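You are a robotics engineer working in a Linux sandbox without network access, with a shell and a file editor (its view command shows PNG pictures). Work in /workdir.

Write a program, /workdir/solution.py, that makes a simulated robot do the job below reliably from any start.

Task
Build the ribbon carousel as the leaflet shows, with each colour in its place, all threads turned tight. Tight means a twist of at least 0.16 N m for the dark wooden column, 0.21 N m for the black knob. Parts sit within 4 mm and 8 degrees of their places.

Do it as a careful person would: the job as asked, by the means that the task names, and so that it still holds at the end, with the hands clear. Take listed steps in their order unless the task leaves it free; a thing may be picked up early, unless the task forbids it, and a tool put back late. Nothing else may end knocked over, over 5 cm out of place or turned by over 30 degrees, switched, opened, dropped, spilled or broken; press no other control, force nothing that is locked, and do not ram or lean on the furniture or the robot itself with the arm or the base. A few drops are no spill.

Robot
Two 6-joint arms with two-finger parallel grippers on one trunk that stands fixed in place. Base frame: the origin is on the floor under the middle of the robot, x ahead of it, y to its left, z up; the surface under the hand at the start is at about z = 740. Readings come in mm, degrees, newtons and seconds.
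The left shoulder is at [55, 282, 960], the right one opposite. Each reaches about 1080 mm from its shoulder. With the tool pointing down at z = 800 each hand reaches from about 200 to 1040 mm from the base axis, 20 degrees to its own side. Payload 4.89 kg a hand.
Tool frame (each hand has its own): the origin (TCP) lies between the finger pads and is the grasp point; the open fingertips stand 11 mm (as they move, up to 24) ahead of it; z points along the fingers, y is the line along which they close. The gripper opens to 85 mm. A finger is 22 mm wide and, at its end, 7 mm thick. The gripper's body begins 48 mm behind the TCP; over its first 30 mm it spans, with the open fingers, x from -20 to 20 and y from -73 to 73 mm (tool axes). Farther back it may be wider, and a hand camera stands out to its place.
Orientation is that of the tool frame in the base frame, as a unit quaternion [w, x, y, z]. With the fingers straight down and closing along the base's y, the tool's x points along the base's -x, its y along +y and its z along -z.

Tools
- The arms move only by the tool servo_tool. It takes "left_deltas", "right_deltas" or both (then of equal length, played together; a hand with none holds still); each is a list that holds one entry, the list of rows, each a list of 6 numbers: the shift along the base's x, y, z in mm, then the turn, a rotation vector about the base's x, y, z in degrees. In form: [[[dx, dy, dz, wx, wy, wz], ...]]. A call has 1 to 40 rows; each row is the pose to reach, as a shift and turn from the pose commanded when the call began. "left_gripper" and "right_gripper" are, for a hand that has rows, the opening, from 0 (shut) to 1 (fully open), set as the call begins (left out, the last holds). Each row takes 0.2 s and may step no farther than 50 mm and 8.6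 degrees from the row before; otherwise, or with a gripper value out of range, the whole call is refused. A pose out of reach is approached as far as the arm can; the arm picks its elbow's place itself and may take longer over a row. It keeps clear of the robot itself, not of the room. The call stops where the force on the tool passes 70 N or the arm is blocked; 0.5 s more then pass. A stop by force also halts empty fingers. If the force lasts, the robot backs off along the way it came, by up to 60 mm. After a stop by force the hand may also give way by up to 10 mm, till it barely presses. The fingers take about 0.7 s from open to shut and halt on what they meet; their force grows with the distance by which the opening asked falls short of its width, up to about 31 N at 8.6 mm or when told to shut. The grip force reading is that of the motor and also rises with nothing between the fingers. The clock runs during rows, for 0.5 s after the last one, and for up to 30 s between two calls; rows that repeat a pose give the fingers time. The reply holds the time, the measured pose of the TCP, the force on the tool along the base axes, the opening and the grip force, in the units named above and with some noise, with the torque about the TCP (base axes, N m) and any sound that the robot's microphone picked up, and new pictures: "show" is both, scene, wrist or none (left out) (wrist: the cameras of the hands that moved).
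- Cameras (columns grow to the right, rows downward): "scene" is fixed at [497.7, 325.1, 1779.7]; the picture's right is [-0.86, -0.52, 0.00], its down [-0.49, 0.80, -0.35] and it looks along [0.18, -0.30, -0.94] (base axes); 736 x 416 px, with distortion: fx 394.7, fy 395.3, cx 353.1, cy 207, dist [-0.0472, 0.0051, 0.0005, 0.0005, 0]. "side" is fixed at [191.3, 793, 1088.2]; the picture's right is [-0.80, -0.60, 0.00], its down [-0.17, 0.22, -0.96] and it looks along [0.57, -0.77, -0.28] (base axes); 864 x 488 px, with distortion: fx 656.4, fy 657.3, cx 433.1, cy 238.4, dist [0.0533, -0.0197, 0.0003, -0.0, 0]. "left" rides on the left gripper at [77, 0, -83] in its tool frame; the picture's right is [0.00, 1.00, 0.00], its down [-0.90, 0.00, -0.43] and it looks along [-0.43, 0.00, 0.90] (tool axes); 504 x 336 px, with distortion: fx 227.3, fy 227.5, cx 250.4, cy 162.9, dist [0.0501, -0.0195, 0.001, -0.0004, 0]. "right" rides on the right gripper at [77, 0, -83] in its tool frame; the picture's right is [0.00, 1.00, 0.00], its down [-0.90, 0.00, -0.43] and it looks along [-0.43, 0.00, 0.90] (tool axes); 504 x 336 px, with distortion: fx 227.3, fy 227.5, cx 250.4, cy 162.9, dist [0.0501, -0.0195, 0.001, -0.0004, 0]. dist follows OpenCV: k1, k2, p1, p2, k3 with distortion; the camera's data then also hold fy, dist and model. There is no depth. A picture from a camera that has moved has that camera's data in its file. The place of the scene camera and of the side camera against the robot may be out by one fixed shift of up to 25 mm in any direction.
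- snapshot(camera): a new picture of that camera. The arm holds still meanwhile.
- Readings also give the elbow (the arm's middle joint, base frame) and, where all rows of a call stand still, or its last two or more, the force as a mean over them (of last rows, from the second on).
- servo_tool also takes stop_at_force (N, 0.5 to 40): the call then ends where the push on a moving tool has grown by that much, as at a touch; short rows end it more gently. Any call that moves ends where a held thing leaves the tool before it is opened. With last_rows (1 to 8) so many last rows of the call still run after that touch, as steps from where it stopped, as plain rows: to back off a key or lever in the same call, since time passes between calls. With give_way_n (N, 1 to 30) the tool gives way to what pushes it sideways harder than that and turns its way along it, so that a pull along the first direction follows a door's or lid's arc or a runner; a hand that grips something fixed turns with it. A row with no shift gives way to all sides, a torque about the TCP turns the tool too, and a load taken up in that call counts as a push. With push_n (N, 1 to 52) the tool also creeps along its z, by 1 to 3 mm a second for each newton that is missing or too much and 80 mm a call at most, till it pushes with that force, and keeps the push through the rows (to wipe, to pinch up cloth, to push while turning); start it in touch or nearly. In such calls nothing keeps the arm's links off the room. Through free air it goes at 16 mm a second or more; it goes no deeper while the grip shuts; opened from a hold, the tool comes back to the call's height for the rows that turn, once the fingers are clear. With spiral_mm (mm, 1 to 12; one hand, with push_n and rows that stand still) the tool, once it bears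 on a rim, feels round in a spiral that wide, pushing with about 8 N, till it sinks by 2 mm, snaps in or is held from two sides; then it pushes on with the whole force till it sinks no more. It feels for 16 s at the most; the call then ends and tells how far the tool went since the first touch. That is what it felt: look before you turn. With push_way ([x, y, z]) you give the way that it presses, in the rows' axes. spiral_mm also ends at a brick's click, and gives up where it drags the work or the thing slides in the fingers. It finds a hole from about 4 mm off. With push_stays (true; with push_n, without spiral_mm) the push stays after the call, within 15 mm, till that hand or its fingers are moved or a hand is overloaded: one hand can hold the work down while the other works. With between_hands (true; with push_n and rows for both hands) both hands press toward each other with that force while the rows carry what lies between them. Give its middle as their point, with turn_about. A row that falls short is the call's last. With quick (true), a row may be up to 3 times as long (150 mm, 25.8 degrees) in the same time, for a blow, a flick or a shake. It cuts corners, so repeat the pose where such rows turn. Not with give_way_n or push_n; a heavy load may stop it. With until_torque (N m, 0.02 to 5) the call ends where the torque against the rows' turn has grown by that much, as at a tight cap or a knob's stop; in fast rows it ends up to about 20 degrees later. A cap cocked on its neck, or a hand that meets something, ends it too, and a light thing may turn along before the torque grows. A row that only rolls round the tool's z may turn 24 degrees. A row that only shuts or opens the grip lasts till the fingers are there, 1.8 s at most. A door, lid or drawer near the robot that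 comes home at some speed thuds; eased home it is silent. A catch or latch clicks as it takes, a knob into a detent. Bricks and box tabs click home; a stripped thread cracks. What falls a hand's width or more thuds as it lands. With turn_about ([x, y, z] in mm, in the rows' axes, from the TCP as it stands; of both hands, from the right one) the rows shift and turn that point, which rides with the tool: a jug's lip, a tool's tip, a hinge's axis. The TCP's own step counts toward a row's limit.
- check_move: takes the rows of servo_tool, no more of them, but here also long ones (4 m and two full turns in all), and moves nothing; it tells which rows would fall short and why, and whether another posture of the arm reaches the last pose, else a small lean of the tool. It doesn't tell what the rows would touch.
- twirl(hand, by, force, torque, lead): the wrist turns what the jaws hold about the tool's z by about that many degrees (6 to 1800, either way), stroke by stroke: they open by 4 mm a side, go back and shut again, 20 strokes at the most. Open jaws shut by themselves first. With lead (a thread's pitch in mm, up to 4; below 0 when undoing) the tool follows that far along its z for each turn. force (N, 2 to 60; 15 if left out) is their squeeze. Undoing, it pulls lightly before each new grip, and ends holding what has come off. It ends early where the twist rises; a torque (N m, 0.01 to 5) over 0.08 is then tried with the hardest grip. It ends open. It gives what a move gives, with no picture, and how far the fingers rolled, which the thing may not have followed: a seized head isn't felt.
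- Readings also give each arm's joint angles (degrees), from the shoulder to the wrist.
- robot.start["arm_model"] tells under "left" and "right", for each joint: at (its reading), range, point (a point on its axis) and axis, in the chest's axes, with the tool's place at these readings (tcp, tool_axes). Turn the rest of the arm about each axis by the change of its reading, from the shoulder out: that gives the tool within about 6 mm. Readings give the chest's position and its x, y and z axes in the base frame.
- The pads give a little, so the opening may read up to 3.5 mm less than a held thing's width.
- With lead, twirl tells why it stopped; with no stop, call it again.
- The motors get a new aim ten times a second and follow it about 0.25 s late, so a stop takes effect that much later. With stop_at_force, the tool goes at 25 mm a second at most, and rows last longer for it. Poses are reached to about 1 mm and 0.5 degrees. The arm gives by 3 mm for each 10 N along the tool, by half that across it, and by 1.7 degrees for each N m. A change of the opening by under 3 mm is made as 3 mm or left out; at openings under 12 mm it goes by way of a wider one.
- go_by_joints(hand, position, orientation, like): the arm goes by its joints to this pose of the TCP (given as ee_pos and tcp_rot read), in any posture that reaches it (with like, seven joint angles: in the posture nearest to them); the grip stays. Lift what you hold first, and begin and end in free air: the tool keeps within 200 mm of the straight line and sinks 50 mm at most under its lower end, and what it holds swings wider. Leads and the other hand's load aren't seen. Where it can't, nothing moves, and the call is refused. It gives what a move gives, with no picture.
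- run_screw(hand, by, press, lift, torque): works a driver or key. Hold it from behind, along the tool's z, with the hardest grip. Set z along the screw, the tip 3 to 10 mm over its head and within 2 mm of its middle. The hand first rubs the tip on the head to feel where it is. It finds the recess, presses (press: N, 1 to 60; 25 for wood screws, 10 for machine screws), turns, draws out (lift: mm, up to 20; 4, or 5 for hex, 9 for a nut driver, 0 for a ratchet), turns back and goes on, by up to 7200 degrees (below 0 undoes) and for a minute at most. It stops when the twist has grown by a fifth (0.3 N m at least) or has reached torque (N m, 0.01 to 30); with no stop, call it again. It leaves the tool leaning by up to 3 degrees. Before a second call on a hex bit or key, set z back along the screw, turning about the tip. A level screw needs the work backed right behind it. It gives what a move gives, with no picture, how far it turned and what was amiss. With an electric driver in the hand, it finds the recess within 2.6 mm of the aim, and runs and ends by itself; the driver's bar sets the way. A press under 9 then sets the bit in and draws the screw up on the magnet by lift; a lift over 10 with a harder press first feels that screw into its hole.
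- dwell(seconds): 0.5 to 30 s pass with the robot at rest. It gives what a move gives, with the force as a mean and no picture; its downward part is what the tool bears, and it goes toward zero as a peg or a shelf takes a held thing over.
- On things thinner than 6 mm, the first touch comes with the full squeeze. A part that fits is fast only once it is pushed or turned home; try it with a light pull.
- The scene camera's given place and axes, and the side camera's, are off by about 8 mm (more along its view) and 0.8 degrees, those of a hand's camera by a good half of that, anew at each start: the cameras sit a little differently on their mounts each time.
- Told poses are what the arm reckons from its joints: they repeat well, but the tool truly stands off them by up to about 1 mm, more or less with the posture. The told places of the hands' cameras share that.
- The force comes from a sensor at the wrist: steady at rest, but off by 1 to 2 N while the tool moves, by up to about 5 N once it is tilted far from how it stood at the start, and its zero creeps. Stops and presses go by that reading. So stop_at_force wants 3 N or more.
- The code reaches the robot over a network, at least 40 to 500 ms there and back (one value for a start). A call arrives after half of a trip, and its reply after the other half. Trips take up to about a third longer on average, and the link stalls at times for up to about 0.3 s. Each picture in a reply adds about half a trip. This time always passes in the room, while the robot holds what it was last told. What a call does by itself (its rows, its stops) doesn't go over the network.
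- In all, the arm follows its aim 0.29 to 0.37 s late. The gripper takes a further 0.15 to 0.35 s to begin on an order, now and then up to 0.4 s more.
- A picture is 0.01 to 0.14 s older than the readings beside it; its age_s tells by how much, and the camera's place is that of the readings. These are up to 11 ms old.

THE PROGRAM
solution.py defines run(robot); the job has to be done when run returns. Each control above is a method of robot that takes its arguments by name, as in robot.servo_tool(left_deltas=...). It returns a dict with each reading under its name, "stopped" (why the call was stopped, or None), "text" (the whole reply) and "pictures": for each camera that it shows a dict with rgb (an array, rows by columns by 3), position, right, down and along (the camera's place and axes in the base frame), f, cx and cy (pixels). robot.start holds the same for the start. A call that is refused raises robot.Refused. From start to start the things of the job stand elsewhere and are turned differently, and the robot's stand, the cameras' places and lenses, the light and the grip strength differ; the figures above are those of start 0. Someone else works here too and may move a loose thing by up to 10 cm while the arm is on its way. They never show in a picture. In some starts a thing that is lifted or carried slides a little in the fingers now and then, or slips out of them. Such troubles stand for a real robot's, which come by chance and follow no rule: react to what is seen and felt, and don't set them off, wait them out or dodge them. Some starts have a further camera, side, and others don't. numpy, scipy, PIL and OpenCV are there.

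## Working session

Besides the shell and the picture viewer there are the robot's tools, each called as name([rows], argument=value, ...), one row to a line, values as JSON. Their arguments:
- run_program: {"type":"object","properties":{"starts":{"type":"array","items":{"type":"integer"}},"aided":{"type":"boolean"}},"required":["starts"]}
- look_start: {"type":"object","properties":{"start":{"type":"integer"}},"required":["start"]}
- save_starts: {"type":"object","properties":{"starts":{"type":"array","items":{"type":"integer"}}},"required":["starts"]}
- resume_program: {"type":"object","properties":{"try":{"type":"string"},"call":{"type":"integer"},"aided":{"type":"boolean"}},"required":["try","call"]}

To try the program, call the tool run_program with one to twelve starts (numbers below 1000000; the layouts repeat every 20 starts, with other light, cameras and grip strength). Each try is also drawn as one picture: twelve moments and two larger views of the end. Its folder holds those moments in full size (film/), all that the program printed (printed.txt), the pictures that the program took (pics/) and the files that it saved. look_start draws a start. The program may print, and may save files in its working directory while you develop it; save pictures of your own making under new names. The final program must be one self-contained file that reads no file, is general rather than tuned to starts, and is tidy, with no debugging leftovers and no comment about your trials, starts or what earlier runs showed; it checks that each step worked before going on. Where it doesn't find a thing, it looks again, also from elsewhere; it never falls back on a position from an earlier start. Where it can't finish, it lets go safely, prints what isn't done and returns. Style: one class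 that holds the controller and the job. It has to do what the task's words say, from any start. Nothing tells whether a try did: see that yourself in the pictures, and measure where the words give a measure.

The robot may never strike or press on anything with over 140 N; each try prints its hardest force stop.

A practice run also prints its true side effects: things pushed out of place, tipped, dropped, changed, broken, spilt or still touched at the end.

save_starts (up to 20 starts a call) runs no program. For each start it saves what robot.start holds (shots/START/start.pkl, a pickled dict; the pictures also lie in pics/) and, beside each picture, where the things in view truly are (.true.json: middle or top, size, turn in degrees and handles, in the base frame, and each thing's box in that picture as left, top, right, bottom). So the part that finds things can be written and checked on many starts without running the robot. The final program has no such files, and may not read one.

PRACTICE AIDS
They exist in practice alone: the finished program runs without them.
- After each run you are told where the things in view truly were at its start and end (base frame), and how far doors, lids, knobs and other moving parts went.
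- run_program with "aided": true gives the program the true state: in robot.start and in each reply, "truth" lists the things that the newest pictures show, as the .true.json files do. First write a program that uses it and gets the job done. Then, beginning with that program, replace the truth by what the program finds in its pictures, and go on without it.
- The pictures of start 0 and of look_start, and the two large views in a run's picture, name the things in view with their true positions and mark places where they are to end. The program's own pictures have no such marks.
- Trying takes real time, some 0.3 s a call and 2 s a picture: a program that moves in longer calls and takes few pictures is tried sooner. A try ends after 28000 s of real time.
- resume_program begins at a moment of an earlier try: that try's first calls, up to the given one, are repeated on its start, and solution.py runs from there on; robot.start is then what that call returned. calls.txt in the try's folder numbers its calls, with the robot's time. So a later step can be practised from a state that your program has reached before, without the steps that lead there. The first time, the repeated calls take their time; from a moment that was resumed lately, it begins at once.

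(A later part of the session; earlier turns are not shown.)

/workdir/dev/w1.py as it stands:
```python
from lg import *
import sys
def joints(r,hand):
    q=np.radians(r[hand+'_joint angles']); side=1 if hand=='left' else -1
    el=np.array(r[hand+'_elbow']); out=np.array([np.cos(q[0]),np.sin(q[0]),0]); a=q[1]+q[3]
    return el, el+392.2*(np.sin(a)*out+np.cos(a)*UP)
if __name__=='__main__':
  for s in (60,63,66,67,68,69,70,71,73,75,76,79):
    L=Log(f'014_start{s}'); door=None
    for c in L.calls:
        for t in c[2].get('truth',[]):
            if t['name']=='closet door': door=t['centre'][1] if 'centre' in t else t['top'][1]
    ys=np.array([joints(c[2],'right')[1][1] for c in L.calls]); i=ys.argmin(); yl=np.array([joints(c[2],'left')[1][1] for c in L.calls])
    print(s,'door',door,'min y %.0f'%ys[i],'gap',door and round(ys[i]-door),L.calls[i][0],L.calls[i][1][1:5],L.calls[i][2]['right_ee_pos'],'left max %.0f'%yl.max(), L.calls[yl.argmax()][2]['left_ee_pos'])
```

```bash
cd /workdir; cat dev/p4_job.py | sed -n 420,790p
```

```text
                for pitch, spin, gap in product(pitches, spins, (16, 9))]

    @staticmethod
    def crosswise_grips(part):
        """Grips from above on a lying part; best at its middle, with the camera toward its lower end."""
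        shares = (0.5, 0.3, 0.7) if part.shape.height > 60 else (0.5,)
        return [Record(at=part.pose, grip=grip_on(part, spin, (90 + lean) * sign, share), opening=part.width + gap,
                       merit=0.2 * gap - 0.2 * abs(lean) - 10 * abs(share - 0.5) + 1.5 * sign)
                for (spin, sign), lean, share, gap in product(((0, 1), (180, -1)), (0, -25, 25), shares, (16, 9))]

    def seatings(self, part, grip):
        """The ways to hold a part where it is let go on the foot.

        A spool is let go where the palm nears the spindle's tip, and slides the rest of the way.
        """
        height = part.rest
        if part.kind == 'spool':
            height = max(height, SPINDLE_TOP - 42 + 20 * abs(grip[2, 0]) - grip[2, 3])
        return [Record(at=self.foot.pose @ pose((*part.place[:2], height), spun(spin)), spin=spin, grip=grip,
                       opening=part.width + 11, merit=0) for spin in range(0, 360, 120 if part.kind == 'cover' else 15)]

    def pitches(self, hand, part, choices):
        """Those pitches of a grip with which the arm can mount a part; all of them if none seems to do."""
        return [pitch for pitch in choices
                if self.choose(hand, part, self.seatings(part, grip_on(part, 0, pitch)), 2)] or choices

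    def take(self, hand, part, views, option):
        """Grips a part, looking at it again on the way down, and lifts it."""
        if option is None:
            raise RuntimeError(f'the {part.name} is out of reach')
        part.pose = option.at
        part.dead_ends.append(option.at @ option.grip)

        def grip_and_hover():
            grip = part.pose @ option.grip
            body = apply(part.pose, part.skin)
            between = norm((body - apply(grip, PAD_OFFSET * UP))[:, :2], axis=1) < 30
            floor = body[between, 2].min(initial=TABLE + 6) + 1.5
            lowest = min(apply(grip, finger.points)[:, 2].min() for finger in gripper(round(part.width))[:5:4])
            grip = shifted(grip, UP * max(0, floor - lowest))
            nearest = apply(inv(grip) @ part.pose, part.skin)[:, 2].min()
            return grip, shifted(grip, grip[:3, 2] * max(nearest - 42, -70))

        if self.travel(hand, grip_and_hover()[1], option.opening):
            raise RuntimeError(f'something is in the way to the {part.name}')
        found = self.refine(part, part.pose, views + [self.look(hand)])
        if found.supports[-1] < min(0.5, 0.7 * found.support):
            raise RuntimeError(f'the {part.name} has moved')
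        part.pose = found.pose
        grip, hover = grip_and_hover()
        self.reach(hand, hover)
        self.feel(hand, [(grip[:3, 3], 8)], 4)
        check = fit(part.shape, part.pose, [self.look(hand)], (3, 3, 0, 0, 0, 0), pose(centre(part.shape, part.pose)),
                    self.screens(part, part.pose))
        if norm((grip - hand.tool)[:3, 3]) > 4 or check.support < 0.3 or norm((check.pose - part.pose)[:3, 3]) > 4:
            self.go(hand, hover, pace=15)
            raise RuntimeError(f'the fingers did not get round the {part.name}')
        self.close_on(hand, part, option.opening)
        hand.load, hand.held = part, squared(part, inv(hand.tool) @ part.pose)
        part.dead_ends.clear()
        self.go(hand, shifted(hand.aim, 30 * UP), pace=12)

    def close_on(self, hand, part, opening):
        self.stay(hand, 0)
        if abs(hand.opening - part.width) > 4:
            self.back_out(hand, opening)
            raise RuntimeError(f'the fingers missed the {part.name}')

    def spots_for(self, hand, bare_merit):
        """Level spots on a hand's side with their merits: on the bare table, or where parts have stood."""
        own = [spot for spot in self.spots if (spot - self.foot.pose[:3, 3])[1] * hand.side > 0]
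        spots = [((a + b) / 2, 2 * (a is b)) for a, b in combinations_with_replacement(own, 2)]
        return spots + [(spot, bare_merit) for spot in self.bare_spots if spot[1] * hand.side > -150]

    def set_down(self, hand, attitudes, slants=(), bare_merit=-1):
        """Puts the load on a free spot in one of some attitudes, or else back where it was.

        It prefers a spot where a grip at one of the slants has room.
        """
        part = hand.load
        taken = KDTree(self.obstacles(part)[:, :2])
        poses = [(part.pose, -50)]
        for (spot, merit), rot in product(self.spots_for(hand, bare_merit), attitudes):
            body = (part.skin - centre(part.shape, pose())) @ rot.T
            at = centred(part.shape, spot - UP * body[:, 2].min(), rot)
            axis = apply(at, np.linspace(0 * UP, part.shape.height * UP, 9))
            gap = taken.query(axis[:, :2])[0].min() - part.shape.radius
            if gap > 8:
                roomy = bool(slants and self.choose(hand, part, self.grips(part, at, [0], slants), 8))
                poses.append((at, merit + min(gap, 30) / 5 + 30 * roomy))
        options = [Record(at=at, grip=inv(hand.held), opening=part.width + 16, merit=merit) for at, merit in poses]
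        for spots_left in (2, 1, 0):
            option = spots_left and self.choose(hand, part, options, 6) or self.choose(hand, part, options[:1])
            if option is None:
                break
            tool = option.at @ option.grip
            if not self.travel(hand, shifted(tool, 14 * UP)) and self.feel(hand, [(tool[:3, 3] - 16 * UP, 1.5)]):
                part.pose = hand.tool @ hand.held
                return self.back_out(hand, option.opening)
            options[1:] = [other for other in options[1:] if norm((other.at @ other.grip - tool)[:3, 3]) > 80]
        raise RuntimeError(f'there is no room to put the {part.name} down')

    def move_clear(self, hand, part):
        """Grips a small part however it lies and puts it where it shows better and has room."""
        part.dead_ends.clear()
        part.pose = centred(part.shape, centre(part.shape, part.pose), np.eye(3))
        option = self.choose(hand, part, self.grips(part, part.pose, range(0, 360, 15), [0]))
        if option is None or self.travel(hand, option.at @ option.grip, option.opening):
            raise RuntimeError(f'the fingers did not get round the {part.name}')
        self.stay(hand, 0)
        hand.load, hand.held = part, inv(option.grip)
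        self.set_down(hand, upright_ways(20), bare_merit=10)

    def lay_down(self, hand, slants):
        lying = lying_ways(range(-120, 121, 20))
        self.set_down(hand, lying + [rot @ spun(180) for rot in lying], slants, 6)

    def stand_up(self, hand, part, views):
        """One step with a part that lies on its side: takes it aslant and rights it, or first turns it for that."""
        ends = [part.pose]
        if part.kind in ('spool', 'spindle'):
            ends.append(on_its_side(end_for_end(part.pose, part.shape.height)))
        slants = self.pitches(hand, part, (35, 45, 55)) if part.shape.height > 60 else [35]
        option = self.choose(hand, part, [grip for at in ends for grip in self.grips(part, at, [0], slants)], 5)
        if option:
            self.take(hand, part, views, option)
            if part.kind != 'spindle':
                self.measure_load(hand, self.look(hand))
                self.set_down(hand, upright_ways(20))
        else:
            grips = self.crosswise_grips(part)
            self.take(hand, part, views, self.choose(hand, part, grips, 1) or self.choose(hand, part, grips))
            self.lay_down(hand, slants)

    def fetch(self, part):
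        """Takes a part in a grip with which the arm can also mount it, and tells with which hand.

        A tilt of the knob doesn't show well, so it is first put down on a level spot. From its head it is
        first laid on its side.
        """
        level = part.kind != 'knob'
        for _ in range(7):
            hand, views = self.locate(part)
            spins = range(0, 360, 120 if part.kind == 'cover' else 15)
            if part.kind == 'knob' and len(part.dead_ends) > 1:
                self.move_clear(hand, part)
            elif tilt(part.pose) > 50:
                self.stand_up(hand, part, views)
            elif part.kind == 'knob' and all(bore_shows(view, part.shape, part.pose) for view in views):
                grips = [grip for a in spins for grip in self.grips(part, part.pose @ pose(rot=spun(a)), [0], [35])]
                self.take(hand, part, views, self.choose(hand, part, grips))
                self.lay_down(hand, [35])
            else:
                grips = self.grips(part, part.pose, spins, self.pitches(hand, part, (0, 12, 24, 35)))
                self.take(hand, part, views, self.choose(hand, part, grips))
                if not level:
                    self.set_down(hand, upright_ways(20))
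            if hand.load:
                return hand
            level = True
        raise RuntimeError(f'the {part.name} would not stand up')

    def measure_load(self, hand, view):
        """Measures how the load sits in the fingers now, where it may have slid or swivelled."""
        part, pads, at = hand.load, view.tool @ pose(PAD_OFFSET * UP), view.tool @ hand.held
        if part.kind == 'spindle':
            hand.held = hand.held @ pose(UP * rod_slide(view, part.shape, at))
            return
        swivels = [0] if part.kind == 'knob' else (0, -7, 7, -15, 15)
        slack = dict(spool=(2, 0.3, 3, 0.3, 3, 0), cover=(2, 0.5, 3, 0.5, 3, 0.7),
                     column=(0.7, 0.3, 4, 0.3, 1, 0), knob=(0.3, 0.3, 3, 0, 0, 0))[part.kind]
        plumb = pose(pads[:3, 3], swing(pads[:3, 2], -UP) @ pads[:3, :3])
        best, others = None, [(t.shape.lumps, t.pose) for t in self.parts if t.mounted is not None]
        for swivel, slide in product(swivels, (0, 5, -5, 10, 16, 22)):
            start = shifted(pads @ nudge((0, 0, 0, 0, swivel, 0)) @ inv(pads) @ at, -slide * UP)
            found = fit(part.shape, start, [view], slack, plumb, others)
            if best is None or found.support > best.support + 0.04:
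                best = found
            if best.support > 0.85:
                break
        if best.support > 0.4:
            hand.held = inv(view.tool) @ best.pose

    # Mounting

    def peg_tip(self, hand, peg, yaw):
        """Looks straight down on a spindle or on the column's stud and tells where its tip is."""
        tip = UP * peg.shape.height
        view = self.look_down(hand, apply(peg.pose, tip), yaw, 0, 0, 945)
        found = fit(peg.shape, peg.pose, [view], (2, 2, 0, 0, 0, 0), None, self.screens(peg, peg.pose), (4, 2.5, 2))
        return apply(found.pose if found.support > 0.4 else peg.pose, tip)

    def insert(self, hand, part):
        """Carries the load over the foot and lowers it into its place."""
        for search_width in (3, 5, 7):
            option = self.choose(hand, part, self.seatings(part, inv(hand.held)))
            if option is None:
                break
            yaw = yaw_and_lean((option.at @ option.grip)[:3, :3])[0]
            view = self.look_at_foot(hand, yaw)
            if part.kind != 'spindle':
                self.measure_load(hand, view)
            tips = [self.peg_tip(hand, peg, yaw) for peg in part.pegs]
            ahead = bearing(self.foot.pose[:3, 0])
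            askew = sum(wrap(bearing(tip - tips[0]) - ahead, 120) / 3 for tip in tips[1:])

            def entry():
                mouth = tips[0] if tips else apply(self.foot.pose, part.place)
                return pose((*mouth[:2], TABLE + part.entry), spun(ahead + askew + option.spin))

            self.travel(hand, shifted(entry(), 8 * UP) @ inv(hand.held))
            close = self.look(hand)
            self.measure_load(hand, close)
            if not tips:
                self.track_foot([close])
            part.offered = True
            if self.lower(hand, part, entry(), self.seatings(part, inv(hand.held))[0].at[:3, 3], search_width):
                return self.back_out(hand, option.opening)
            self.go(hand, shifted(hand.aim, 25 * UP), pace=10)
        if part.kind in ('column', 'spool', 'knob'):
            self.set_down(hand, upright_ways(20))
        raise RuntimeError(f'the {part.name} would not go into its place')

    def lower(self, hand, part, entry, end, search_width):
        """Lowers the load from above its entry pose to its end place; tells whether it went in."""
        def down_to(*stages, force=3.5):
            self.feel(hand, [(place - hand.tool[:3, :3] @ hand.held[:3, 3], pace) for place, pace in stages], force)

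        def place():
            return (hand.tool @ hand.held)[:3, 3]

        mouth, depth = entry[:3, 3], entry[2, 3] - end[2]
        self.reach(hand, shifted(entry, max(4, place()[2] - mouth[2]) * UP) @ inv(hand.held))
        down_to((mouth + 3 * UP, 3), (mouth - min(depth + 2, 8) * UP, 1))
        caught = place()[2] > mouth[2] - min(depth / 2, 6.5)
        if part.kind == 'cover':
            self.measure_load(hand, self.look(hand))
            if caught or tilt(hand.tool @ hand.held) > 2.5:
                return False
        elif caught:
            self.drive(hand, np.zeros((3, 6)), push_n=5, spiral_mm=search_width, push_way=[0, 0, -1])
            self.measure_load(hand, self.look(hand))
            if place()[2] > mouth[2] - min(depth / 2, 4):
                return False
        if part.kind == 'spool':
            aligned = np.r_[end[:2], max(place()[2] - 12, end[2] + 3)]
            down_to((aligned, 4), (end + 3 * UP, 15), (end - 2 * UP, 1.5), force=5)
        elif place()[2] > end[2] + 1.5:
            down_to((np.r_[place()[:2] if caught else mouth[:2], end[2] - 2], 2), force=5)
        return place()[2] < mouth[2] - min(depth / 2, 10)

    def confirm(self, hand, part, highest):
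        """Tells whether a part is seen in its place, with its underside no higher than this, and notes where it is."""
        yaw = yaw_and_lean(hand.tool[:3, :3])[0]
        lowest, lean = part.place[2], 3 if part.kind in ('spool', 'cover') else 0.5
        expected = pose((*part.place[:2], (lowest + highest) / 2))
        part.mounted = None
        for aside in (0, 50, -50):
            view = self.look_down(hand, apply(self.foot.pose, part.place), yaw, 45, aside, 950)
            part.pose = self.foot.pose @ expected
            self.track_foot([view])
            start = self.foot.pose @ expected
            found = fit(part.shape, start, [view], (1, 1, 4, lean, lean, 3 * (part.kind == 'cover')), None,
                        self.screens(part, start))
            seen = inv(self.foot.pose) @ found.pose
            if (found.support > 0.45 and lowest - 3 < seen[2, 3] < highest + 3 and tilt(seen) < 4
                    and norm((seen[:3, 3] - part.place)[:2]) < 3.5):
                part.mounted = pose((*(seen[:2, 3] if part.kind == 'spool' else part.place[:2]), lowest))
                self.set_foot(self.foot.pose)
                return True
        part.pose = found.pose
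        return False

    def steady_twist(self, hand):
        readings = []
        for _ in range(3):
            self.stay(hand)
            readings.append(hand.twist)
        return np.mean(readings)

    def screw_down(self, hand, part):
        """Turns a part down its thread, stroke by stroke, and then tight by the wrist's torque."""
        opening, travel = part.width + 11, part.rest - part.place[2]

        def grip(sunk):
            height = part.rest - sunk + part.pinch[2] + PAD_OFFSET
            return pose(self.foot.pose[:3, 3] + height * UP, tool_axes(STROKE_YAW))

        if not in_reach(hand, grip(-10)):
            hand = self.use(self.other(hand))
            self.look_at_foot(hand, 0)
        self.travel(hand, grip(-32), opening)
        self.reach(hand, grip(-32))
        if self.feel(hand, [(grip(0)[:3, 3], 8)], 4):
            self.back_out(hand, opening)
            raise RuntimeError(f'the fingers did not get round the {part.name}')
        zero = self.steady_twist(hand)
        turned_by, twists = 0.0, None
        while turned_by < 360 * (travel / THREAD_LEAD + 3):
            self.close_on(hand, part, opening)
            yaw = STROKE_YAW
            while yaw > 10 - STROKE_YAW:
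                if twists is None:
                    angle = STROKE_YAW + yaw
                    if self.roll(hand, -angle, angle / 360 * THREAD_LEAD, 12, until_torque=0.1)['stopped']:
                        twists = []
                else:
                    twists.append(self.steady_twist(hand) - zero)
                    if sum(twist > 1.45 * part.tight for twist in twists) > 1 or len(twists) > 12:
                        self.back_out(hand, opening)
                        if max(twists) < 1.15 * part.tight:
                            raise RuntimeError(f'the {part.name} did not come tight')
                        return
                    angle = np.clip((1.45 * part.tight - twists[-1]) / 0.022, 2, 6)
                    self.roll(hand, -angle, 0.4 * (len(twists) < 6), 3)
                    if len(twists) > 3 and max(twists) < 0.06:
                        twists = None
                now = yaw_and_lean(hand.tool[:3, :3])[0]
                turned_by, yaw = turned_by + yaw - now, now
            self.stay(hand, opening)
            sunk = min(travel, turned_by / 360 * THREAD_LEAD)
            self.roll(hand, STROKE_YAW - yaw, (hand.aim - grip(sunk))[2, 3])
        self.back_out(hand, opening)
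        raise RuntimeError(f'the {part.name} turns without coming tight')

    def mount(self, part):
        hand = self.use(self.hand_for(part))
        if hand.load or not (part.offered and self.confirm(hand, part, part.rest)):
            if not hand.load:
                part.offered = False
                hand = self.fetch(part)
            self.insert(hand, part)
            if not self.confirm(hand, part, part.rest):
                raise RuntimeError(f'the {part.name} does not sit in its place')
        if part.tight:
            self.screw_down(hand, part)
            if not self.confirm(hand, part, part.place[2]):
                raise RuntimeError(f'the {part.name} has not gone all the way down')

    def attempt(self, step, *arguments, tries=TRIES):
        """Runs a step till it works; tells whether it did."""
        for _ in range(tries):
            try:
                step(*arguments)
                return True
            except (RuntimeError, self.robot.Refused) as trouble:
                print(f'Trouble: {trouble}.')
        return False

    def run(self):
        if self.attempt(self.get_bearings, tries=2):
            for part in self.parts:
                part.done = self.attempt(self.mount, part)
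                if not part.done:
                    break
        for hand in self.hands:
            self.attempt(self.park, hand, tries=2)
        missing = [part.name for part in self.parts if not part.done]
        print('Not done: ' + ', '.join(missing) + '.' if missing else 'The carousel is built.')


def run(robot):
    RibbonCarousel(robot).run()
```

```bash
cd /workdir; cat dev/p1_geo.py dev/p2_shapes.py
```

```text
from functools import lru_cache
from itertools import combinations_with_replacement, product
from types import SimpleNamespace as Record

import cv2
import numpy as np
from numpy.linalg import inv, norm
from scipy.spatial import ConvexHull, KDTree
from scipy.spatial.transform import Rotation

UP = np.array([0.0, 0.0, 1.0])
DOWN = np.diag([-1.0, 1.0, -1.0])
CAMERA_OFFSET, PAD_OFFSET = 77.0, 12.0
ARM_LENGTH, ARM_OFFSET, WRIST_LINK, WRIST_LENGTH = 817.0, 133.3, 99.7, 242.0


def unit(v):
    v = np.asarray(v, float)
    return v / (norm(v, axis=-1, keepdims=True) + 1e-12)


def turn(vector):
    return Rotation.from_rotvec(vector, degrees=True).as_matrix()


def turn_vector(rot):
    return Rotation.from_matrix(rot).as_rotvec(degrees=True)


def heading(angle):
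    a = np.radians(angle)
    return np.stack([np.cos(a), np.sin(a), np.zeros_like(a)], -1)


def bearing(v):
    return float(np.degrees(np.arctan2(v[1], v[0])))


def wrap(angle, period=360.0):
    return (angle + period / 2) % period - period / 2


def angle_between(a, b):
    return float(np.degrees(np.arccos(np.clip(unit(a) @ unit(b), -1, 1))))


def swing(a, b):
    """The shortest rotation that takes direction a to direction b."""
    axis = np.cross(a, b)
    if norm(axis) < 1e-9:
        axis = np.cross(a, [0.3, 0.5, 0.8])
    return turn(unit(axis) * angle_between(a, b))


def pose(place=(0, 0, 0), rot=None):
    m = np.eye(4)
    m[:3, 3] = place
    if rot is not None:
        m[:3, :3] = rot
    return m


def apply(m, points):
    return np.asarray(points) @ m[:3, :3].T + m[:3, 3]


def shifted(m, shift):
    return pose(m[:3, 3] + shift, m[:3, :3])


def spun(angle):
    return turn((0, 0, angle))


def tool_axes(yaw, lean=(0, 0, 0)):
    """Fingers down, the camera on the side opposite to the bearing yaw, then leant by a rotation vector."""
    return turn(lean) @ spun(yaw) @ DOWN


def yaw_and_lean(rot):
    lean = swing(-UP, rot[:, 2])
    return bearing(-(lean.T @ rot)[:, 0]), turn_vector(lean)


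def tilt(m):
    return angle_between(m[:3, 2], UP)


def forearm_end(hand, tool):
    """Where the forearm ends, counted from the shoulder, when the tool has this pose."""
    wrist = tool[:3, 3] - WRIST_LENGTH * tool[:3, 2] - hand.shoulder
    out = heading(bearing(wrist) + hand.side * np.degrees(np.arcsin(min(1, ARM_OFFSET / norm(wrist[:2])))))
    end = wrist - WRIST_LINK * unit(np.cross(tool[:3, 2], np.cross(UP, out)))
    return (end @ out) * out + end[2] * UP


def in_reach(hand, tool):
    """Whether the arm can take this pose with its elbow neither straight nor folded."""
    return 250 < norm(forearm_end(hand, tool)) < ARM_LENGTH - 12


def swings_out(hand, tool):
    """Whether the tool's lean takes the forearm out to the side, where furniture may stand."""
    leant, upright = (hand.side * forearm_end(hand, m)[1] for m in (tool, pose(tool[:3, 3], DOWN)))
    return leant > max(90, upright + 15)


def brought_in_reach(hand, tool, pivot):
    """The pose, leant about a point toward the shoulder by as little as the arm needs."""
    axis = unit(np.cross(UP, hand.shoulder - pivot))
    poses = [pose(pivot, turn(lean * axis)) @ shifted(tool, -np.array(pivot)) for lean in range(0, 37, 3)]
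    return next((m for m in poses if in_reach(hand, m)), poses[-1])


def fingertip(opening):
    """How far the fingertips stand ahead of the TCP."""
    return np.sqrt(57.15 ** 2 - (opening / 2 - 5.2) ** 2) - 32.3


def project(view, points, camera=None):
    camera = view.camera if camera is None else camera
    local = (np.asarray(points) - camera[:3, 3]) @ camera[:3, :3]
    depth = np.maximum(local[..., 2], 1e-3)
    x, y = local[..., 0] / depth, local[..., 1] / depth
    r2 = np.minimum(x * x + y * y, 2.2)
    k1, k2, p1, p2, k3 = view.dist
    gain = 1 + r2 * (k1 + r2 * (k2 + r2 * k3))
    xd = x * gain + 2 * p1 * x * y + p2 * (r2 + 2 * x * x)
    yd = y * gain + 2 * p2 * x * y + p1 * (r2 + 2 * y * y)
    return np.stack([xd, yd], -1) * view.focal + view.centre


def in_picture(view, pixels, margin=2):
    size = np.array(view.rgb.shape[1::-1])
    return ((pixels >= margin) & (pixels <= size - 1 - margin)).all(-1)


def sample(image, pixels):
    flat = np.clip(pixels.reshape(-1, 2), -10, 5000).astype(np.float32)
    count = len(flat)
    flat = np.vstack([flat, np.zeros((-count % 512 or 512, 2), np.float32)]).reshape(-1, 512, 2)
    values = cv2.remap(image, flat, None, cv2.INTER_LINEAR, borderMode=cv2.BORDER_REPLICATE)
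    return values.reshape(-1, *image.shape[2:])[:count].reshape(*pixels.shape[:-1], *image.shape[2:])


# Models of the things: convex lumps, flat rings on their faces, and colour probes for searching.

TABLE = 740.0
SOCKET_RADIUS = 54.0
SPOOL_HEIGHTS = dict(blue=30, red=30, purple=42, orange=28, teal=28, yellow=38, green=20, pink=20)

# Hue, its tolerance, and the ranges of saturation and of brightness against the table's white.
PAINTS = dict(
    red=(359, 11, 0.36, 2, 0.15, 2), pink=(334, 12, 0.17, 0.56, 0.25, 2),
    orange=(24, 4.5, 0.56, 2, 0.2, 2), yellow=(47, 7, 0.46, 2, 0.25, 2),
    green=(130, 28, 0.21, 2, 0.12, 2), teal=(184, 15, 0.32, 2, 0.15, 2),
    blue=(220, 13, 0.38, 2, 0.15, 2), purple=(266, 22, 0.23, 2, 0.15, 2),
    wood=(30.5, 5.5, 0.33, 0.66, 0.3, 2), pale=(35.5, 7, 0.22, 0.54, 0.4, 2),
    brass=(42, 6.5, 0.55, 2, 0.25, 2), walnut=(19, 9, 0.26, 0.66, 0.12, 0.66),
    black=(0, 400, -1, 0.24, -1, 0.36), white=(0, 400, -1, 0.2, 0.55, 2),
    steel=(0, 400, -1, 0.22, 0.2, 2))


def circle(radius, z, count=12, centre=(0, 0, 0)):
    return radius * heading(np.arange(count) * 360 / count) + UP * z + centre


def lump(points, paint=None, shade=-1e3):
    """A convex piece. Its edges below the height shade lie in shadow and aren't used."""
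    planes = np.unique(ConvexHull(points).equations.round(4), axis=0)
    return Record(points=np.asarray(points, float), planes=planes, paint=paint, shade=shade)


def turned(profile, paint, centre=(0, 0, 0), shade=-1e3):
    count = 72 if max(r for r, _ in profile) > 40 else 28
    return lump(np.vstack([circle(r, z, count, centre) for r, z in profile]), paint, shade)


def box(low, high):
    return lump(list(product(*zip(low, high))))


def ring(radius, z, paint, hollow=False, centre=(0, 0, 0), facing=1):
    return Record(radius=radius, centre=UP * z + centre, paint=paint, hollow=hollow, facing=facing)


def model(lumps, radius, height, probes, rings=(), lying=None, rough=None, headings=(0,)):
    """A thing's shape. Round things have probes for when they lie, others rough ones that suit any heading."""
    return Record(lumps=lumps, radius=radius, height=height, probes=probes, rings=rings, lying=lying, rough=rough,
                  headings=headings)


def rod_probes(radius, heights, paint):
    """Probes for a round thing whose x axis is turned to the camera."""
    inside = [(0, 0, z) for z in heights]
    inside += [(0, y * radius * 0.55, z) for z in heights for y in (-1, 1) if radius > 8]
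    beside = [(0, y * (radius + 6), z) for z in heights for y in (-1, 1)]
    return [(paint, 1, np.array(inside, float)), (paint, -1, np.array(beside, float))]


def spool_shape(colour):
    h = SPOOL_HEIGHTS[colour]
    lumps = [turned([(24, 0), (24, 2)], colour), turned([(22, 2), (22, h - 2)], colour),
             turned([(24, h - 2), (24, h)], colour)]
    rings = [ring(r, z, colour, hollow, facing=1 if z else -1)
             for z in (0, h) for r, hollow in ((24, False), (12, True))]
    probes = [(colour, 1, circle(18, h, 8)), ('white', 0.6, circle(9, h, 6)), (colour, -1, circle(31, h, 8)[2:7])]
    return model(lumps, 24, h, probes, rings, rod_probes(24, (0.25 * h, 0.75 * h), colour))


def spindle_shape():
    lumps = [turned([(4, 0), (5, 1), (5, 121), (4, 122)], 'pale')]
    probes = rod_probes(5, (75, 25, 50, 100, 118), 'pale') + [('pale', -0.3, np.array([[-6., 0, 130]]))]
    return model(lumps, 5, 122, probes, lying=rod_probes(5, (61, 4, 32, 90, 118), 'pale'))


def column_shape():
    lumps = [turned([(13, 0), (13.9, 0.8), (12.4, 104), (11.5, 105)], 'walnut'),
             turned([(4, 105), (4, 124), (3.2, 125)], 'steel')]
    probes = rod_probes(14, (50, 10, 30, 70, 92), 'walnut')
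    beyond = np.array([[0, 0, -12.], [0, 0, 117]])
    return model(lumps, 14, 125, probes, lying=probes + [('walnut', -0.5, beyond)])


def knob_shape():
    lumps = [turned([(10.5, 0), (10.5, 7)], 'black'),
             turned([(13.4, 7), (15.4, 9), (15.4, 21), (12.8, 25)], 'black')]
    probes = [('black', 1, np.vstack([circle(12, 16, 8), circle(5, 25, 3)])), ('black', -1, circle(24, 18, 10))]
    beyond = np.array([[0, 0, -14.], [0, 0, 39]])
    return model(lumps, 16, 25, probes, lying=rod_probes(16, (16, 10, 21), 'black') + [('black', -0.5, beyond)])


def cover_shape():
    ends = SOCKET_RADIUS * heading(np.array([0, 120, 240]))
    lumps = [turned([(21, 0), (21, 9)], 'wood')]
    lumps += [lump(np.vstack([circle(13, z, 24, c) for z in (0, 9) for c in (0, end / 2, end)]), 'wood')
              for end in ends]
    rings = [ring(5.35, 9, 'wood', True, end) for end in ends] + [ring(4.1, 9, 'wood', True)]
    on = np.vstack([circle(r, 9, 3) for r in (13, 28, 42, 63)])
    off = np.vstack([-circle(r, -9, 3) for r in (36, 54)] + [circle(80, 9, 3)])
    return model(lumps, 67, 9, [('wood', 1, on), ('wood', -1, off)], rings, rough=[('wood', 1, circle(13, 9, 6))],
                 headings=range(0, 120, 8))


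def foot_shape():
    sockets = SOCKET_RADIUS * heading(np.array([0, 120, 240]))
    lumps = [turned([(85.5, 0), (85.9, 17.8), (85.3, 19)], 'wood', shade=10)]
    lumps += [turned([(13.7, 20), (13.7, 35), (12.8, 36)], 'brass', c, 27) for c in sockets]
    lumps.append(lump(list(product((-58, -74.2), (-23, 23), (19.8, 20.2))), 'brass'))
    plate = np.array([(x, y, 20.0) for x in (-61, -71) for y in (-18, -6, 6, 18)])
    bare = np.vstack([plate @ spun(a).T for a in (120, 240)])
    probes = [('wood', 1, circle(79, 20, 12)), ('wood', -1, circle(102, 10, 12)),
              ('brass', 0.5, np.vstack([circle(10, 36, 4, c) for c in sockets])),
              ('brass', 0.5, plate), ('brass', -0.5, bare)]
    return model(lumps, 86, 36, probes, rough=probes[:2], headings=range(0, 360, 10))


@lru_cache(None)
def gripper(opening):
    """The hand as lumps in the tool frame: fingers, links, body, wrist and, last, the camera."""
    tip, half = fingertip(opening), opening / 2
    sides = [((-11, half, tip - 38), (11, half + 7, tip)),
             ((-8, half + 7, tip - 45), (8, half + 14, tip - 3)),
             ((-19, max(half - 3, 3), -48), (19, half + 33, tip - 41)),
             ((-20, 0, -100), (20, 62 + 0.14 * opening, -48))]
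    sides += [((a[0], -b[1], a[2]), (b[0], -a[1], b[2])) for a, b in sides]
    return [box(*corners) for corners in sides + [((-38, -42, -260), (38, 42, -78)), ((30, -22, -260), (97, 22, -70))]]


def skin(lumps):
    """Points all over the outside of some lumps."""
    layers = [part.points for part in lumps]
    for part in lumps:
        low, high = part.points.min(0), part.points.max(0)
        layers += [part.points[::3] * (1, 1, 0) + UP * z for z in np.arange(low[2] + 8, high[2], 8)]
        top = np.array(list(product(np.arange(low[0], high[0], 6), np.arange(low[1], high[1], 6), [high[2]])))
        layers.append(top[(top @ part.planes[:, :3].T + part.planes[:, 3] < 0.1).all(1)])
    return np.vstack(layers)


def clearance(tool, opening, points, most=10.0):
    """The least gap between the hand and these points, up to most."""
    local = apply(inv(tool), points)
    local = local[(np.abs(local - (30, 0, -115)) < (80, 90, 160)).all(1)]
    gaps = (np.maximum(part.points.min(0) - local, local - part.points.max(0)) for part in gripper(round(opening)))
    return min(norm(np.maximum(gap, 0), axis=1).min(initial=most) for gap in gaps)


def centre(shape, at):
    return apply(at, UP * shape.height / 2)


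def centred(shape, middle, rot):
    return pose(middle - rot[:, 2] * shape.height / 2, rot)


def upright_ways(step):
    return [spun(a) for a in range(0, 360, step)]


def lying_ways(bearings):
    return [spun(a) @ turn((0, 90, 0)) for a in bearings]


def end_for_end(at, length):
    return at @ pose(UP * length, turn((180, 0, 0)))


def on_its_side(at):
    """The same pose of a round thing, rolled so that its y axis is level and its x axis points down."""
    return pose(at[:3, 3], spun(bearing(at[:3, 2])) @ turn((0, tilt(at), 0)))


def around(point, reach=140):
    return tuple((c - reach, c + reach) for c in point[:2])


def grip_on(part, spin, pitch, share=None):
    """The tool's pose in a part's frame, at the usual pinch or at a share of its height.

    With pitch, the fingers slant away from the camera's side.
    """
    pinch = part.pinch if share is None else UP * part.shape.height * share
    return pose(rot=spun(spin)) @ pose(pinch, tool_axes(0, (0, -pitch, 0))) @ pose(-PAD_OFFSET * UP)


def squared(part, held):
    """How a part sits in the tool frame once the pads have centred and straightened it."""
    rot = swing(held[:3, 2], held[:3, 2] * (1, 0, 1)) @ held[:3, :3]
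    if part.kind == 'cover':
        rot = rot @ spun(wrap(bearing(-rot[0]), 120))
    pinch = apply(inv(held), PAD_OFFSET * UP) * UP
    return pose(apply(held, pinch) * (1, 0, 1) - rot @ pinch, rot)
```

```bash
cd /workdir; cat dev/p3_vision.py dev/p9_dev.py dev/p9_drop.py; cat dev/rep.py
```

```text
# Vision: a colour search for where a thing lies, then a fit of its edges.

def table_white(rgb):
    pixels = rgb[::3, ::3].reshape(-1, 3).astype(float)
    bright = pixels.max(1)
    plain = (pixels.min(1) > 0.78 * bright) & (bright >= np.percentile(bright, 60))
    return np.median(pixels[plain] if plain.any() else pixels, 0)


def develop(view, white):
    """Prepares a picture: hue, saturation and brightness, and channels that favour colour edges."""
    rgb = cv2.GaussianBlur((view.rgb / white).astype(np.float32), (0, 0), 0.7)
    view.hsv = cv2.split(cv2.cvtColor(rgb, cv2.COLOR_RGB2HSV))
    view.tones = rgb @ np.float32([[0.3, 1.2, 0.6], [0.3, -1.2, 0.6], [0.3, 0, -1.2]])
    view.maps = {}
    view.free = np.ones(rgb.shape[:2], np.float32)
    for part in gripper(round(view.opening))[:-2]:
        corners = project(view, apply(view.tool, np.maximum(part.points, (-99, -99, -60))))
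        cv2.fillConvexPoly(view.free, cv2.convexHull(corners.astype(np.int32)), 0)
    view.free = cv2.erode(view.free, np.ones((9, 9)), borderValue=0)


def paint_map(view, paint):
    if paint not in view.maps:
        hue, span, sat_low, sat_high, low, high = PAINTS[paint]
        h, s, v = view.hsv
        margins = ((span - np.abs(wrap(h - hue))) / (0.4 * span), np.minimum(s - sat_low, sat_high - s) / 0.08,
                   np.minimum(v - low, high - v) / 0.1)
        view.maps[paint] = np.clip(np.min(margins, 0) + 0.5, 0, 1).astype(np.float32)
    return view.maps[paint]


def probe_scores(probes, places, axes, views, round_thing):
    """How well each of many poses agrees with the colours in the views, up to about 1."""
    total, count = np.zeros(len(places)), np.zeros(len(places))
    for view in views:
        rot = axes
        if round_thing:
            side = unit(np.cross(axes[:, :, 2], view.camera[:3, 3] - places))
            rot = np.stack([np.cross(side, axes[:, :, 2]), side, axes[:, :, 2]], -1)
        score, seen = np.zeros(len(places)), []
        for paint, weight, points in probes:
            pixels = project(view, places[:, None] + points @ rot.transpose(0, 2, 1))
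            free = sample(view.free, pixels)
            score += weight * (sample(paint_map(view, paint), pixels) * free).sum(1) / (free.sum(1) + 0.2)
            seen.append(free.mean(1))
        share = np.clip(np.mean(seen, 0) * 2.5 - 1.25, 0, 1)
        total += share * score
        count += share
    return total / (count + 0.4) / sum(w for _, w, _ in probes if w > 0)


def search(shape, views, area, level, lying=False, most=4):
    """The likeliest distinct poses of a shape that rests at about this level, with their scores."""
    probes = shape.lying if lying else shape.probes
    step = float(np.clip(shape.radius / 6, 2.5, 7))
    cells = np.stack(np.meshgrid(np.arange(*area[0], step), np.arange(*area[1], step), [level]), -1).reshape(-1, 3)
    paint, _, points = probes[0]
    if lying:
        turns = lying_ways(range(0, 360, 6 if shape.height > 60 else 15))
        cells, middle, first = cells + UP * shape.radius, shape.height / 2, [(paint, 1, points * (1, 1, 0))]
    else:
        turns, middle, first = [spun(a) for a in shape.headings], 0, shape.rough or probes[:1]
    rough = probe_scores(first, cells, np.tile(turns[0], (len(cells), 1, 1)), views, False)
    cells = cells[np.argsort(-rough)[:min(int((rough > 0.2).sum()), 90000 // len(turns))]]
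    axes = np.tile(turns, (len(cells), 1, 1))
    centres = np.repeat(cells, len(turns), 0)
    places = centres - middle * axes[:, :, 2]
    scores = probe_scores(probes, places, axes, views, bool(shape.lying)) if len(cells) else np.zeros(0)
    found = []
    while len(found) < most and len(scores) and scores.max() > 0.2:
        best = scores.argmax()
        found.append((float(scores[best]), pose(places[best], axes[best])))
        scores[norm(centres - centres[best], axis=1) < max(shape.radius, 30)] = 0
    return found


def bare_places(views, places):
    """Those places round which one of the views shows only white table, with a margin toward its near edge."""
    patches = places[:, None] + np.vstack([circle(radius, 0, 16) for radius in (10, 25, 42)] + [(-65, 0, 0)])
    bare = np.zeros(len(places), bool)
    for view in views:
        white = view.hsv[2] * view.free * (view.hsv[1] < 0.2)
        patch = sample(white, project(view, patches))
        bare |= patch.min(1) > 0.8 * np.maximum(patch.max(1), np.percentile(white, 90))
    return places[bare]


def crossing(part, points, eye):
    """Where the lines from the points (at 0) to the eye (at 1) enter and leave a lump."""
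    depth = points @ part.planes[:, :3].T + part.planes[:, 3]
    slope = part.planes[:, :3] @ eye + part.planes[:, 3] - depth
    at = -depth / np.where(np.abs(slope) < 1e-9, 1e-9, slope)
    return np.where(slope < 0, at, -9).max(1), np.where(slope >= 0, at, 9).min(1)


def hidden(points, eye, lumps):
    result = np.zeros(len(points), bool)
    for part in lumps:
        enter, leave = crossing(part, points, eye)
        result |= (leave > np.maximum(enter, 0.006) + 0.002) & (enter < 1)
    return result


def outline(view, shape, at, others):
    """The edges of a shape that a view should show: points, outward ways in the picture, paints."""
    eye = apply(inv(at), view.camera[:3, 3])
    curves = []
    for part in shape.lumps:
        order = cv2.convexHull(project(view, apply(at, part.points)).astype(np.float32), returnPoints=False)
        curves.append((part.points[order[:, 0]], part.paint, 1, part))
    for r in shape.rings:
        if unit(eye - r.centre)[2] * r.facing > 0.25:
            curves.append((circle(r.radius, 0, 48, r.centre), r.paint, -1 if r.hollow else 1, None))
    edges = []
    for corners, paint, outward, part in curves:
        corners = np.vstack([corners, corners[:1]])
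        pixels = project(view, apply(at, corners))
        steps = np.diff(pixels, axis=0)
        run = np.r_[0, np.cumsum(norm(steps, axis=1))]
        marks = np.linspace(0, run[-1], int(np.clip(run[-1] / 2.5, 10, 140)), endpoint=False) + 0.01
        points = np.stack([np.interp(marks, run, corners[:, k]) for k in range(3)], 1)
        sense = np.sign(np.sum(pixels[:-1, 0] * steps[:, 1] - pixels[:-1, 1] * steps[:, 0])) * outward
        ways = unit(steps[np.clip(np.searchsorted(run, marks) - 1, 0, len(steps) - 1)])[:, ::-1] * (sense, -sense)
        keep = in_picture(view, project(view, apply(at, points)), 5)
        if part:
            keep &= points[:, 2] > part.shade
        for other in shape.lumps:
            if other is not part and keep.any():
                enter, leave = crossing(other, points, eye)
                merges = part is not None and other.paint == paint
                keep &= ~(leave > (enter if merges else np.maximum(enter, 0.006)) + 0.0005)
        edges.append((points[keep], ways[keep], np.full(keep.sum(), paint)))
    points, ways, paints = (np.concatenate(column) for column in zip(*edges))
    keep = np.ones(len(points), bool)
    for lumps, where in [(gripper(round(view.opening))[:-2], view.tool)] + others:
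        keep &= ~hidden(apply(inv(where) @ at, points), apply(inv(where), view.camera[:3, 3]), lumps)
    return points[keep], ways[keep], paints[keep]


def find_edges(view, pixels, ways, paints, reach):
    """For each expected edge, how far along its way the true one lies, and how clear it is."""
    steps = np.arange(-reach - 3, reach + 3.1, 0.5)
    lines = pixels[:, None] + ways[:, None] * steps[None, :, None]
    tones = sample(view.tones, lines)
    member = np.zeros(lines.shape[:2])
    for paint in set(paints):
        member[paints == paint] = sample(paint_map(view, paint), lines[paints == paint])
    rise = norm(tones[:, 2:] - tones[:, :-2], axis=2)
    slope = rise[:, 5:-5]
    peak = (slope >= rise[:, 4:-6]) & (slope > rise[:, 6:-4])
    inside = np.max([member[:, k:k - 12] for k in range(4)], 0)
    outside = np.mean([member[:, k:member.shape[1] + k - 12] for k in range(9, 13)], 0)
    clarity = peak * slope / (slope + 0.04) * (0.25 + 0.75 * inside) * (1 - 0.6 * outside)
    best = np.argmax(clarity * np.exp(-0.7 * (steps[6:-6] / reach) ** 2), 1)
    rows = np.arange(len(pixels))
    before, here, after = (rise[rows, best + k] for k in (4, 5, 6))
    fine = np.clip(0.25 * (after - before) / np.maximum(2 * here - before - after, 1e-6), -0.3, 0.3)
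    return steps[6:-6][best] + fine, clarity[rows, best]


def nudge(values):
    return pose(values[:3], turn(values[3:]))


def fit(shape, start, views, slack, frame=None, others=(), reaches=(7, 4, 2.5, 2), calibrate=False):
    """Moves a shape till its edges lie on those in the views.

    slack gives how far it may be expected to shift (mm) and turn (degrees) along the axes of frame.
    With calibrate, the camera's seat on the hand is corrected as well.
    """
    frame = shifted(start, start[:3, 2] * shape.height / 2) if frame is None else frame
    spread = np.r_[slack, (4, 4, 4, 0.7, 0.7, 0.7) if calibrate else np.zeros(6)]
    loose = spread > 0
    cameras = [view.camera for view in views]

    def state(scaled):
        values = np.zeros(12)
        values[loose] = scaled * spread[loose]
        return frame @ nudge(values[:6]) @ inv(frame) @ start, nudge(values[6:])

    def misses(scaled):
        at, seat = state(scaled)
        return [((project(view, apply(at, points), camera @ seat) - goals) * ways).sum(1)
                for view, camera, (points, ways, goals, _) in zip(views, cameras, marks)]

    def errors(scaled):
        return np.r_[np.concatenate(misses(scaled)) * weights, scaled]

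    scaled = np.zeros(loose.sum())
    for reach in reaches:
        at, seat = state(scaled)
        marks = []
        for view, camera in zip(views, cameras):
            view.camera = camera @ seat
            points, ways, paints = outline(view, shape, at, list(others))
            pixels = project(view, apply(at, points))
            offsets, clarity = find_edges(view, pixels, ways, paints, reach)
            marks.append((points, ways, pixels + ways * offsets[:, None], clarity))
        clarity = np.concatenate([mark[3] for mark in marks])
        for tolerance in (reach, reach / 2, reach / 4):
            weights = np.sqrt(clarity) / (1 + (np.concatenate(misses(scaled)) / tolerance) ** 2) / max(1, reach / 2.5)
            now = errors(scaled)
            slopes = np.stack([(errors(scaled + 1e-3 * e) - now) / 1e-3 for e in np.eye(len(scaled))], 1)
            scaled = scaled - np.linalg.lstsq(slopes, now, rcond=None)[0]
    at, seat = state(scaled)
    for view, camera in zip(views, cameras):
        view.camera = camera @ seat
    agree = [np.minimum(mark[3] / 0.35, 1) * (np.abs(miss) < 1.2) for mark, miss in zip(marks, misses(scaled))]
    return Record(pose=at, seat=seat, support=sum(a.sum() for a in agree) / (len(clarity) + 5),
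                  supports=[a.sum() / (len(a) + 5) for a in agree])


def rod_slide(view, shape, at):
    """How far a held rod has slid up along its axis, as far as both its shaded top and its tip tell so."""
    near_side = unit(apply(inv(at), view.camera[:3, 3]) * (1, 1, 0)) * (shape.radius - 1)
    readings = [0.0]
    for end, outward, half, least in ((shape.height * UP - near_side, 1, 3, 0.23), (near_side, -1, 8, 0.15)):
        slides = np.arange(-24 - half / 2, 24.1 + half / 2, 0.5) * outward
        tones = sample(view.tones, project(view, apply(at, end + np.outer(slides, UP))))
        change = tones[2 * half:] - tones[:-2 * half]
        steps = change[:, 0] / (tones[2 * half:, 0] + 0.2) if outward > 0 else norm(change, axis=1)
        peaks = np.flatnonzero((steps[:-1] > least) & (steps[:-1] >= steps[1:]))
        readings.append(slides[half + peaks[0]] if len(peaks) else 0.0)
    return np.median(readings)


def stud_contrast(view, at):
    """How much the place where a lying column's stud should be differs from what lies on both sides of it."""
    side = unit(np.cross(at[:3, 2], view.camera[:3, 3] - at[:3, 3]))
    axis = apply(at, np.outer(np.arange(112, 123, 2), UP))
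    tones = sample(view.tones, project(view, axis[:, None] + np.outer((-8, 8, -2, 0, 2), side)))
    return np.median(norm(tones[:, 2:, None] - tones[:, None, :2], axis=3).min(2).max(1))


def bore_shows(view, shape, at):
    """Whether there is a dark hole in the middle of a thing's upper face."""
    face = np.vstack([circle(radius, shape.height) for radius in (0, 2, 4, 6, 8)])
    brightness = sample(view.hsv[2], project(view, apply(at, face)))
    return brightness.min() < 0.5 * np.percentile(brightness, 80)


import pickle, time, sys
np.set_printoptions(precision=2, suppress=True, linewidth=200)
_fit = fit
FITS = []
def fit(shape, start, views, *a, **k):
    r = _fit(shape, start, views, *a, **k)
    f = sys._getframe(1); FITS.append((f.f_code.co_name, [getattr(v, 'no', -1) for v in views], start, r.pose, round(r.support, 2), 0))
    return r
class Dev(RibbonCarousel):
    def __init__(s, robot):
        s.views = []; s.calls = []; s.ev = []; s.truth = []; s.stage = ''; s.t = 0; s.opts = {}; s.states = {}
        super().__init__(robot)
    def drive(s, hand, rows, opening=None, **o):
        s.opts = dict(o, row=np.array(rows[-1]), aim=hand.aim)
        return super().drive(hand, rows, opening, **o)
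    def read(s, r):
        super().read(r); s.t = r['time_s']; s.truth = r.get('truth', [])
        f = sys._getframe(1); names = []
        while f and len(names) < 7:
            n = f.f_code.co_name; f = f.f_back
            if n not in ('read', 'drive') and n not in names[-1:]: names.append(n)
        s.calls.append((s.stage, ['read'] + names, dict({k: v for k, v in r.items() if k not in ('pictures', 'text', 'arm_model')}, opts=s.opts)))
        for k in r:
            if 'sound' in k or 'out of reach' in k or 'spiral' in k or 'heard' in k: s.log('NOTE', k, str(r[k])[:150])
    def look(s, hand):
        v = super().look(hand); v.no = len(s.views); f = sys._getframe(1)
        while f.f_code.co_name in ('look_down', 'look_from', '<listcomp>'): f = f.f_back
        v.fr = f.f_code.co_name
        s.views.append(dict(v={k: x for k, x in vars(v).items() if k not in ('hsv', 'tones', 'maps', 'free')}, hand=hand.name, white=hand.white, seat=hand.seat, stage=s.stage, truth=s.truth, call=len(s.calls) - 1,
                            load=hand.load and hand.load.name, held=hand.held, poses={t.name: t.pose for t in (s.foot, *s.parts)}))
        return v
    def log(s, *a): s.ev.append('%4.0f c%d %s: ' % (s.t, len(s.calls) - 1, s.stage) + ' '.join(str(np.round(x, 2)) if isinstance(x, (float, np.ndarray)) else str(x) for x in a))
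    def state(s):
        return pickle.dumps({k: getattr(s, k) for k in ('left', 'right', 'hands', 'foot', 'parts', 'fixtures', 'spots')})
    def mount(s, part):
        s.stage = part.name; s.states[len(s.calls) - 1] = s.state(); s.log('begin')
        try: super().mount(part)
        except Exception as e: s.log('TROUBLE', e); raise
    def take(s, hand, part, views, option):
        if option: s.log('take', 'yaw/lean', *yaw_and_lean((part.pose @ option.grip)[:3, :3]), 'pitch', 180 - tilt(option.grip), 'open', option.opening, 'at', part.pose[:3, 3], 'tilt', tilt(part.pose))
        super().take(hand, part, views, option)
    def set_down(s, hand, *a, **k):
        p = hand.load; super().set_down(hand, *a, **k); s.log('set_down', p.pose[:3, 3], p.pose[:3, 2])
    def travel(s, *a):
        r = super().travel(*a)
        if r: s.log('NOTE travel touched', a[0].tool[:3, 3], a[1][:3, 3])
        return r
    def peg_tip(s, hand, peg, yaw):
        r = super().peg_tip(hand, peg, yaw)
        s.log('tip', peg.name, (r - apply(s.foot.pose, peg.place))[:2], FITS[-1][4:]); return r
    def measure_load(s, hand, view, **k):
        old = hand.held; n = len(FITS); super().measure_load(hand, view, **k); sh = hand.load.shape
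        d = centre(sh, hand.held) - centre(sh, old); a = turn_vector(hand.held[:3, :3] @ old[:3, :3].T)
        if norm(d) > 1.2 or norm(a) > 1.5 or hand.held is old: s.log('load moved', d, a, max([f[4] for f in FITS[n:]] or [0]), 'view', view.no)
    def lower(s, hand, part, entry, end, w):
        n = len(s.calls); r = super().lower(hand, part, entry, end, w); at = hand.tool @ hand.held
        s.log('lower', r, 'spiral' * any('spiral_mm' in c[2]['opts'] for c in s.calls[n:]), 'off', at[:3, 3] - end, 'tilt', tilt(at), 'yaw', yaw_and_lean(hand.tool[:3, :3])[0])
        return r
    def confirm(s, hand, part, highest):
        n = len(FITS); r = super().confirm(hand, part, highest)
        for f in FITS[n:]:
            if f[0] == 'confirm': s.log('confirm', r, (inv(s.foot.pose) @ f[3])[:3, 3] - part.place, 'tilt', tilt(f[3]), f[4:], 'foot', [g[4] for g in FITS[n:] if g[0] == 'fit_foot'][:3], s.foot.pose[:2, 3], bearing(s.foot.pose[:3, 0]))
        return r
    def steady_twist(s, hand):
        r = super().steady_twist(hand); s.log('twist', float(yaw_and_lean(hand.tool[:3, :3])[0]), float(r), 'Fz', s.calls[-1][2][hand.name + '_force'][2]); return r
    def dump(s):
        pickle.dump(dict(views=s.views, calls=s.calls, fits=FITS, states=s.states), open('log.pkl', 'wb')); open('events.txt', 'w').write('\n'.join(s.ev) + '\n')
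def run(robot):
    d = Dev(robot)
    try: d.run()
    finally: d.dump()

class Drop(Dev):
    def __init__(s, robot):
        super().__init__(robot)
        s.rng = np.random.default_rng(int(abs(robot.start['left_ee_pos'][0] * 1000 + robot.start['right_ee_pos'][1] * 10)))
        n = [p.name for p in s.parts]; r = s.rng
        s.drops = {str(x): r.uniform(-0.15, 0.6) for x in [n[0], r.choice(n[1:12]), n[13]]}
    def look_at_foot(s, hand, yaw):
        if hand.load and hand.load.name in s.drops:
            part = hand.load; f = float(np.clip(s.drops.pop(part.name), 0, 1))
            s.go(hand, s.raised(hand.aim, part, hand.held))
            place = s.foot.pose[:3, 3] + 27 * heading(yaw); a = hand.aim; goal = np.r_[place[:2], 1000]
            s.go(hand, pose(a[:3, 3] + f * (goal - a[:3, 3]), a[:3, :3]))
            s.log('DROP', f, (hand.tool @ hand.held)[:3, 3], 'foot', s.foot.pose[:2, 3])
            step = unit(goal - a[:3, 3]) * (40 if f < 0.9 else 0)
            s.drive(hand, [np.r_[step * k, 0, 0, 0] for k in (1, 2)], part.width + 12)
            s.stay(hand, 0)
        return super().look_at_foot(hand, yaw)
Dev = Drop
from lg import *
from w1 import joints
import sys,glob,re
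for d in sorted(glob.glob(f'/workdir/runs/{sys.argv[1]}_start*')):
    run=d.split('/')[-1]; L=Log(run); ev=open(d+'/events.txt').read().split('\n')
    ys=min(joints(c[2],'right')[1][1] for c in L.calls)
    stops=[(i,c[0][:6],c[2]['stopped'].split('): ')[-1][:25]) for i,c in enumerate(L.calls) if c[2].get('stopped') and not any(k in c[1] for k in ('lower','screw_down','set_down'))]
    blocked=[i for i,c in enumerate(L.calls) if 'blocked' in (c[2].get('stopped') or '')]
    tw={}
    for l in ev:
        if ' twist ' in l: tw.setdefault(l.split()[2],[]).append(float(l.split()[-3]))
    F=max(norm(c[2][h+'_force']) for c in L.calls for h in('left','right'))
    print(run[9:],'ymin %.0f'%ys,'Fmax %.0f'%F,'tw',[(round(max(v)-v[0],2),len(v)) for v in tw.values()],'spiral',[l.split(':')[0].split(None,2)[2][:9] for l in ev if 'lower' in l and 'spiral' in l],'miss',[l.split(':')[0].split(None,2)[2][:9] for l in ev if 'lower False' in l],stops,blocked)
    for l in ev:
        if ('NOTE' in l and 'spiral' not in l) or 'confirm False' in l: print('    ',l[:150])
```

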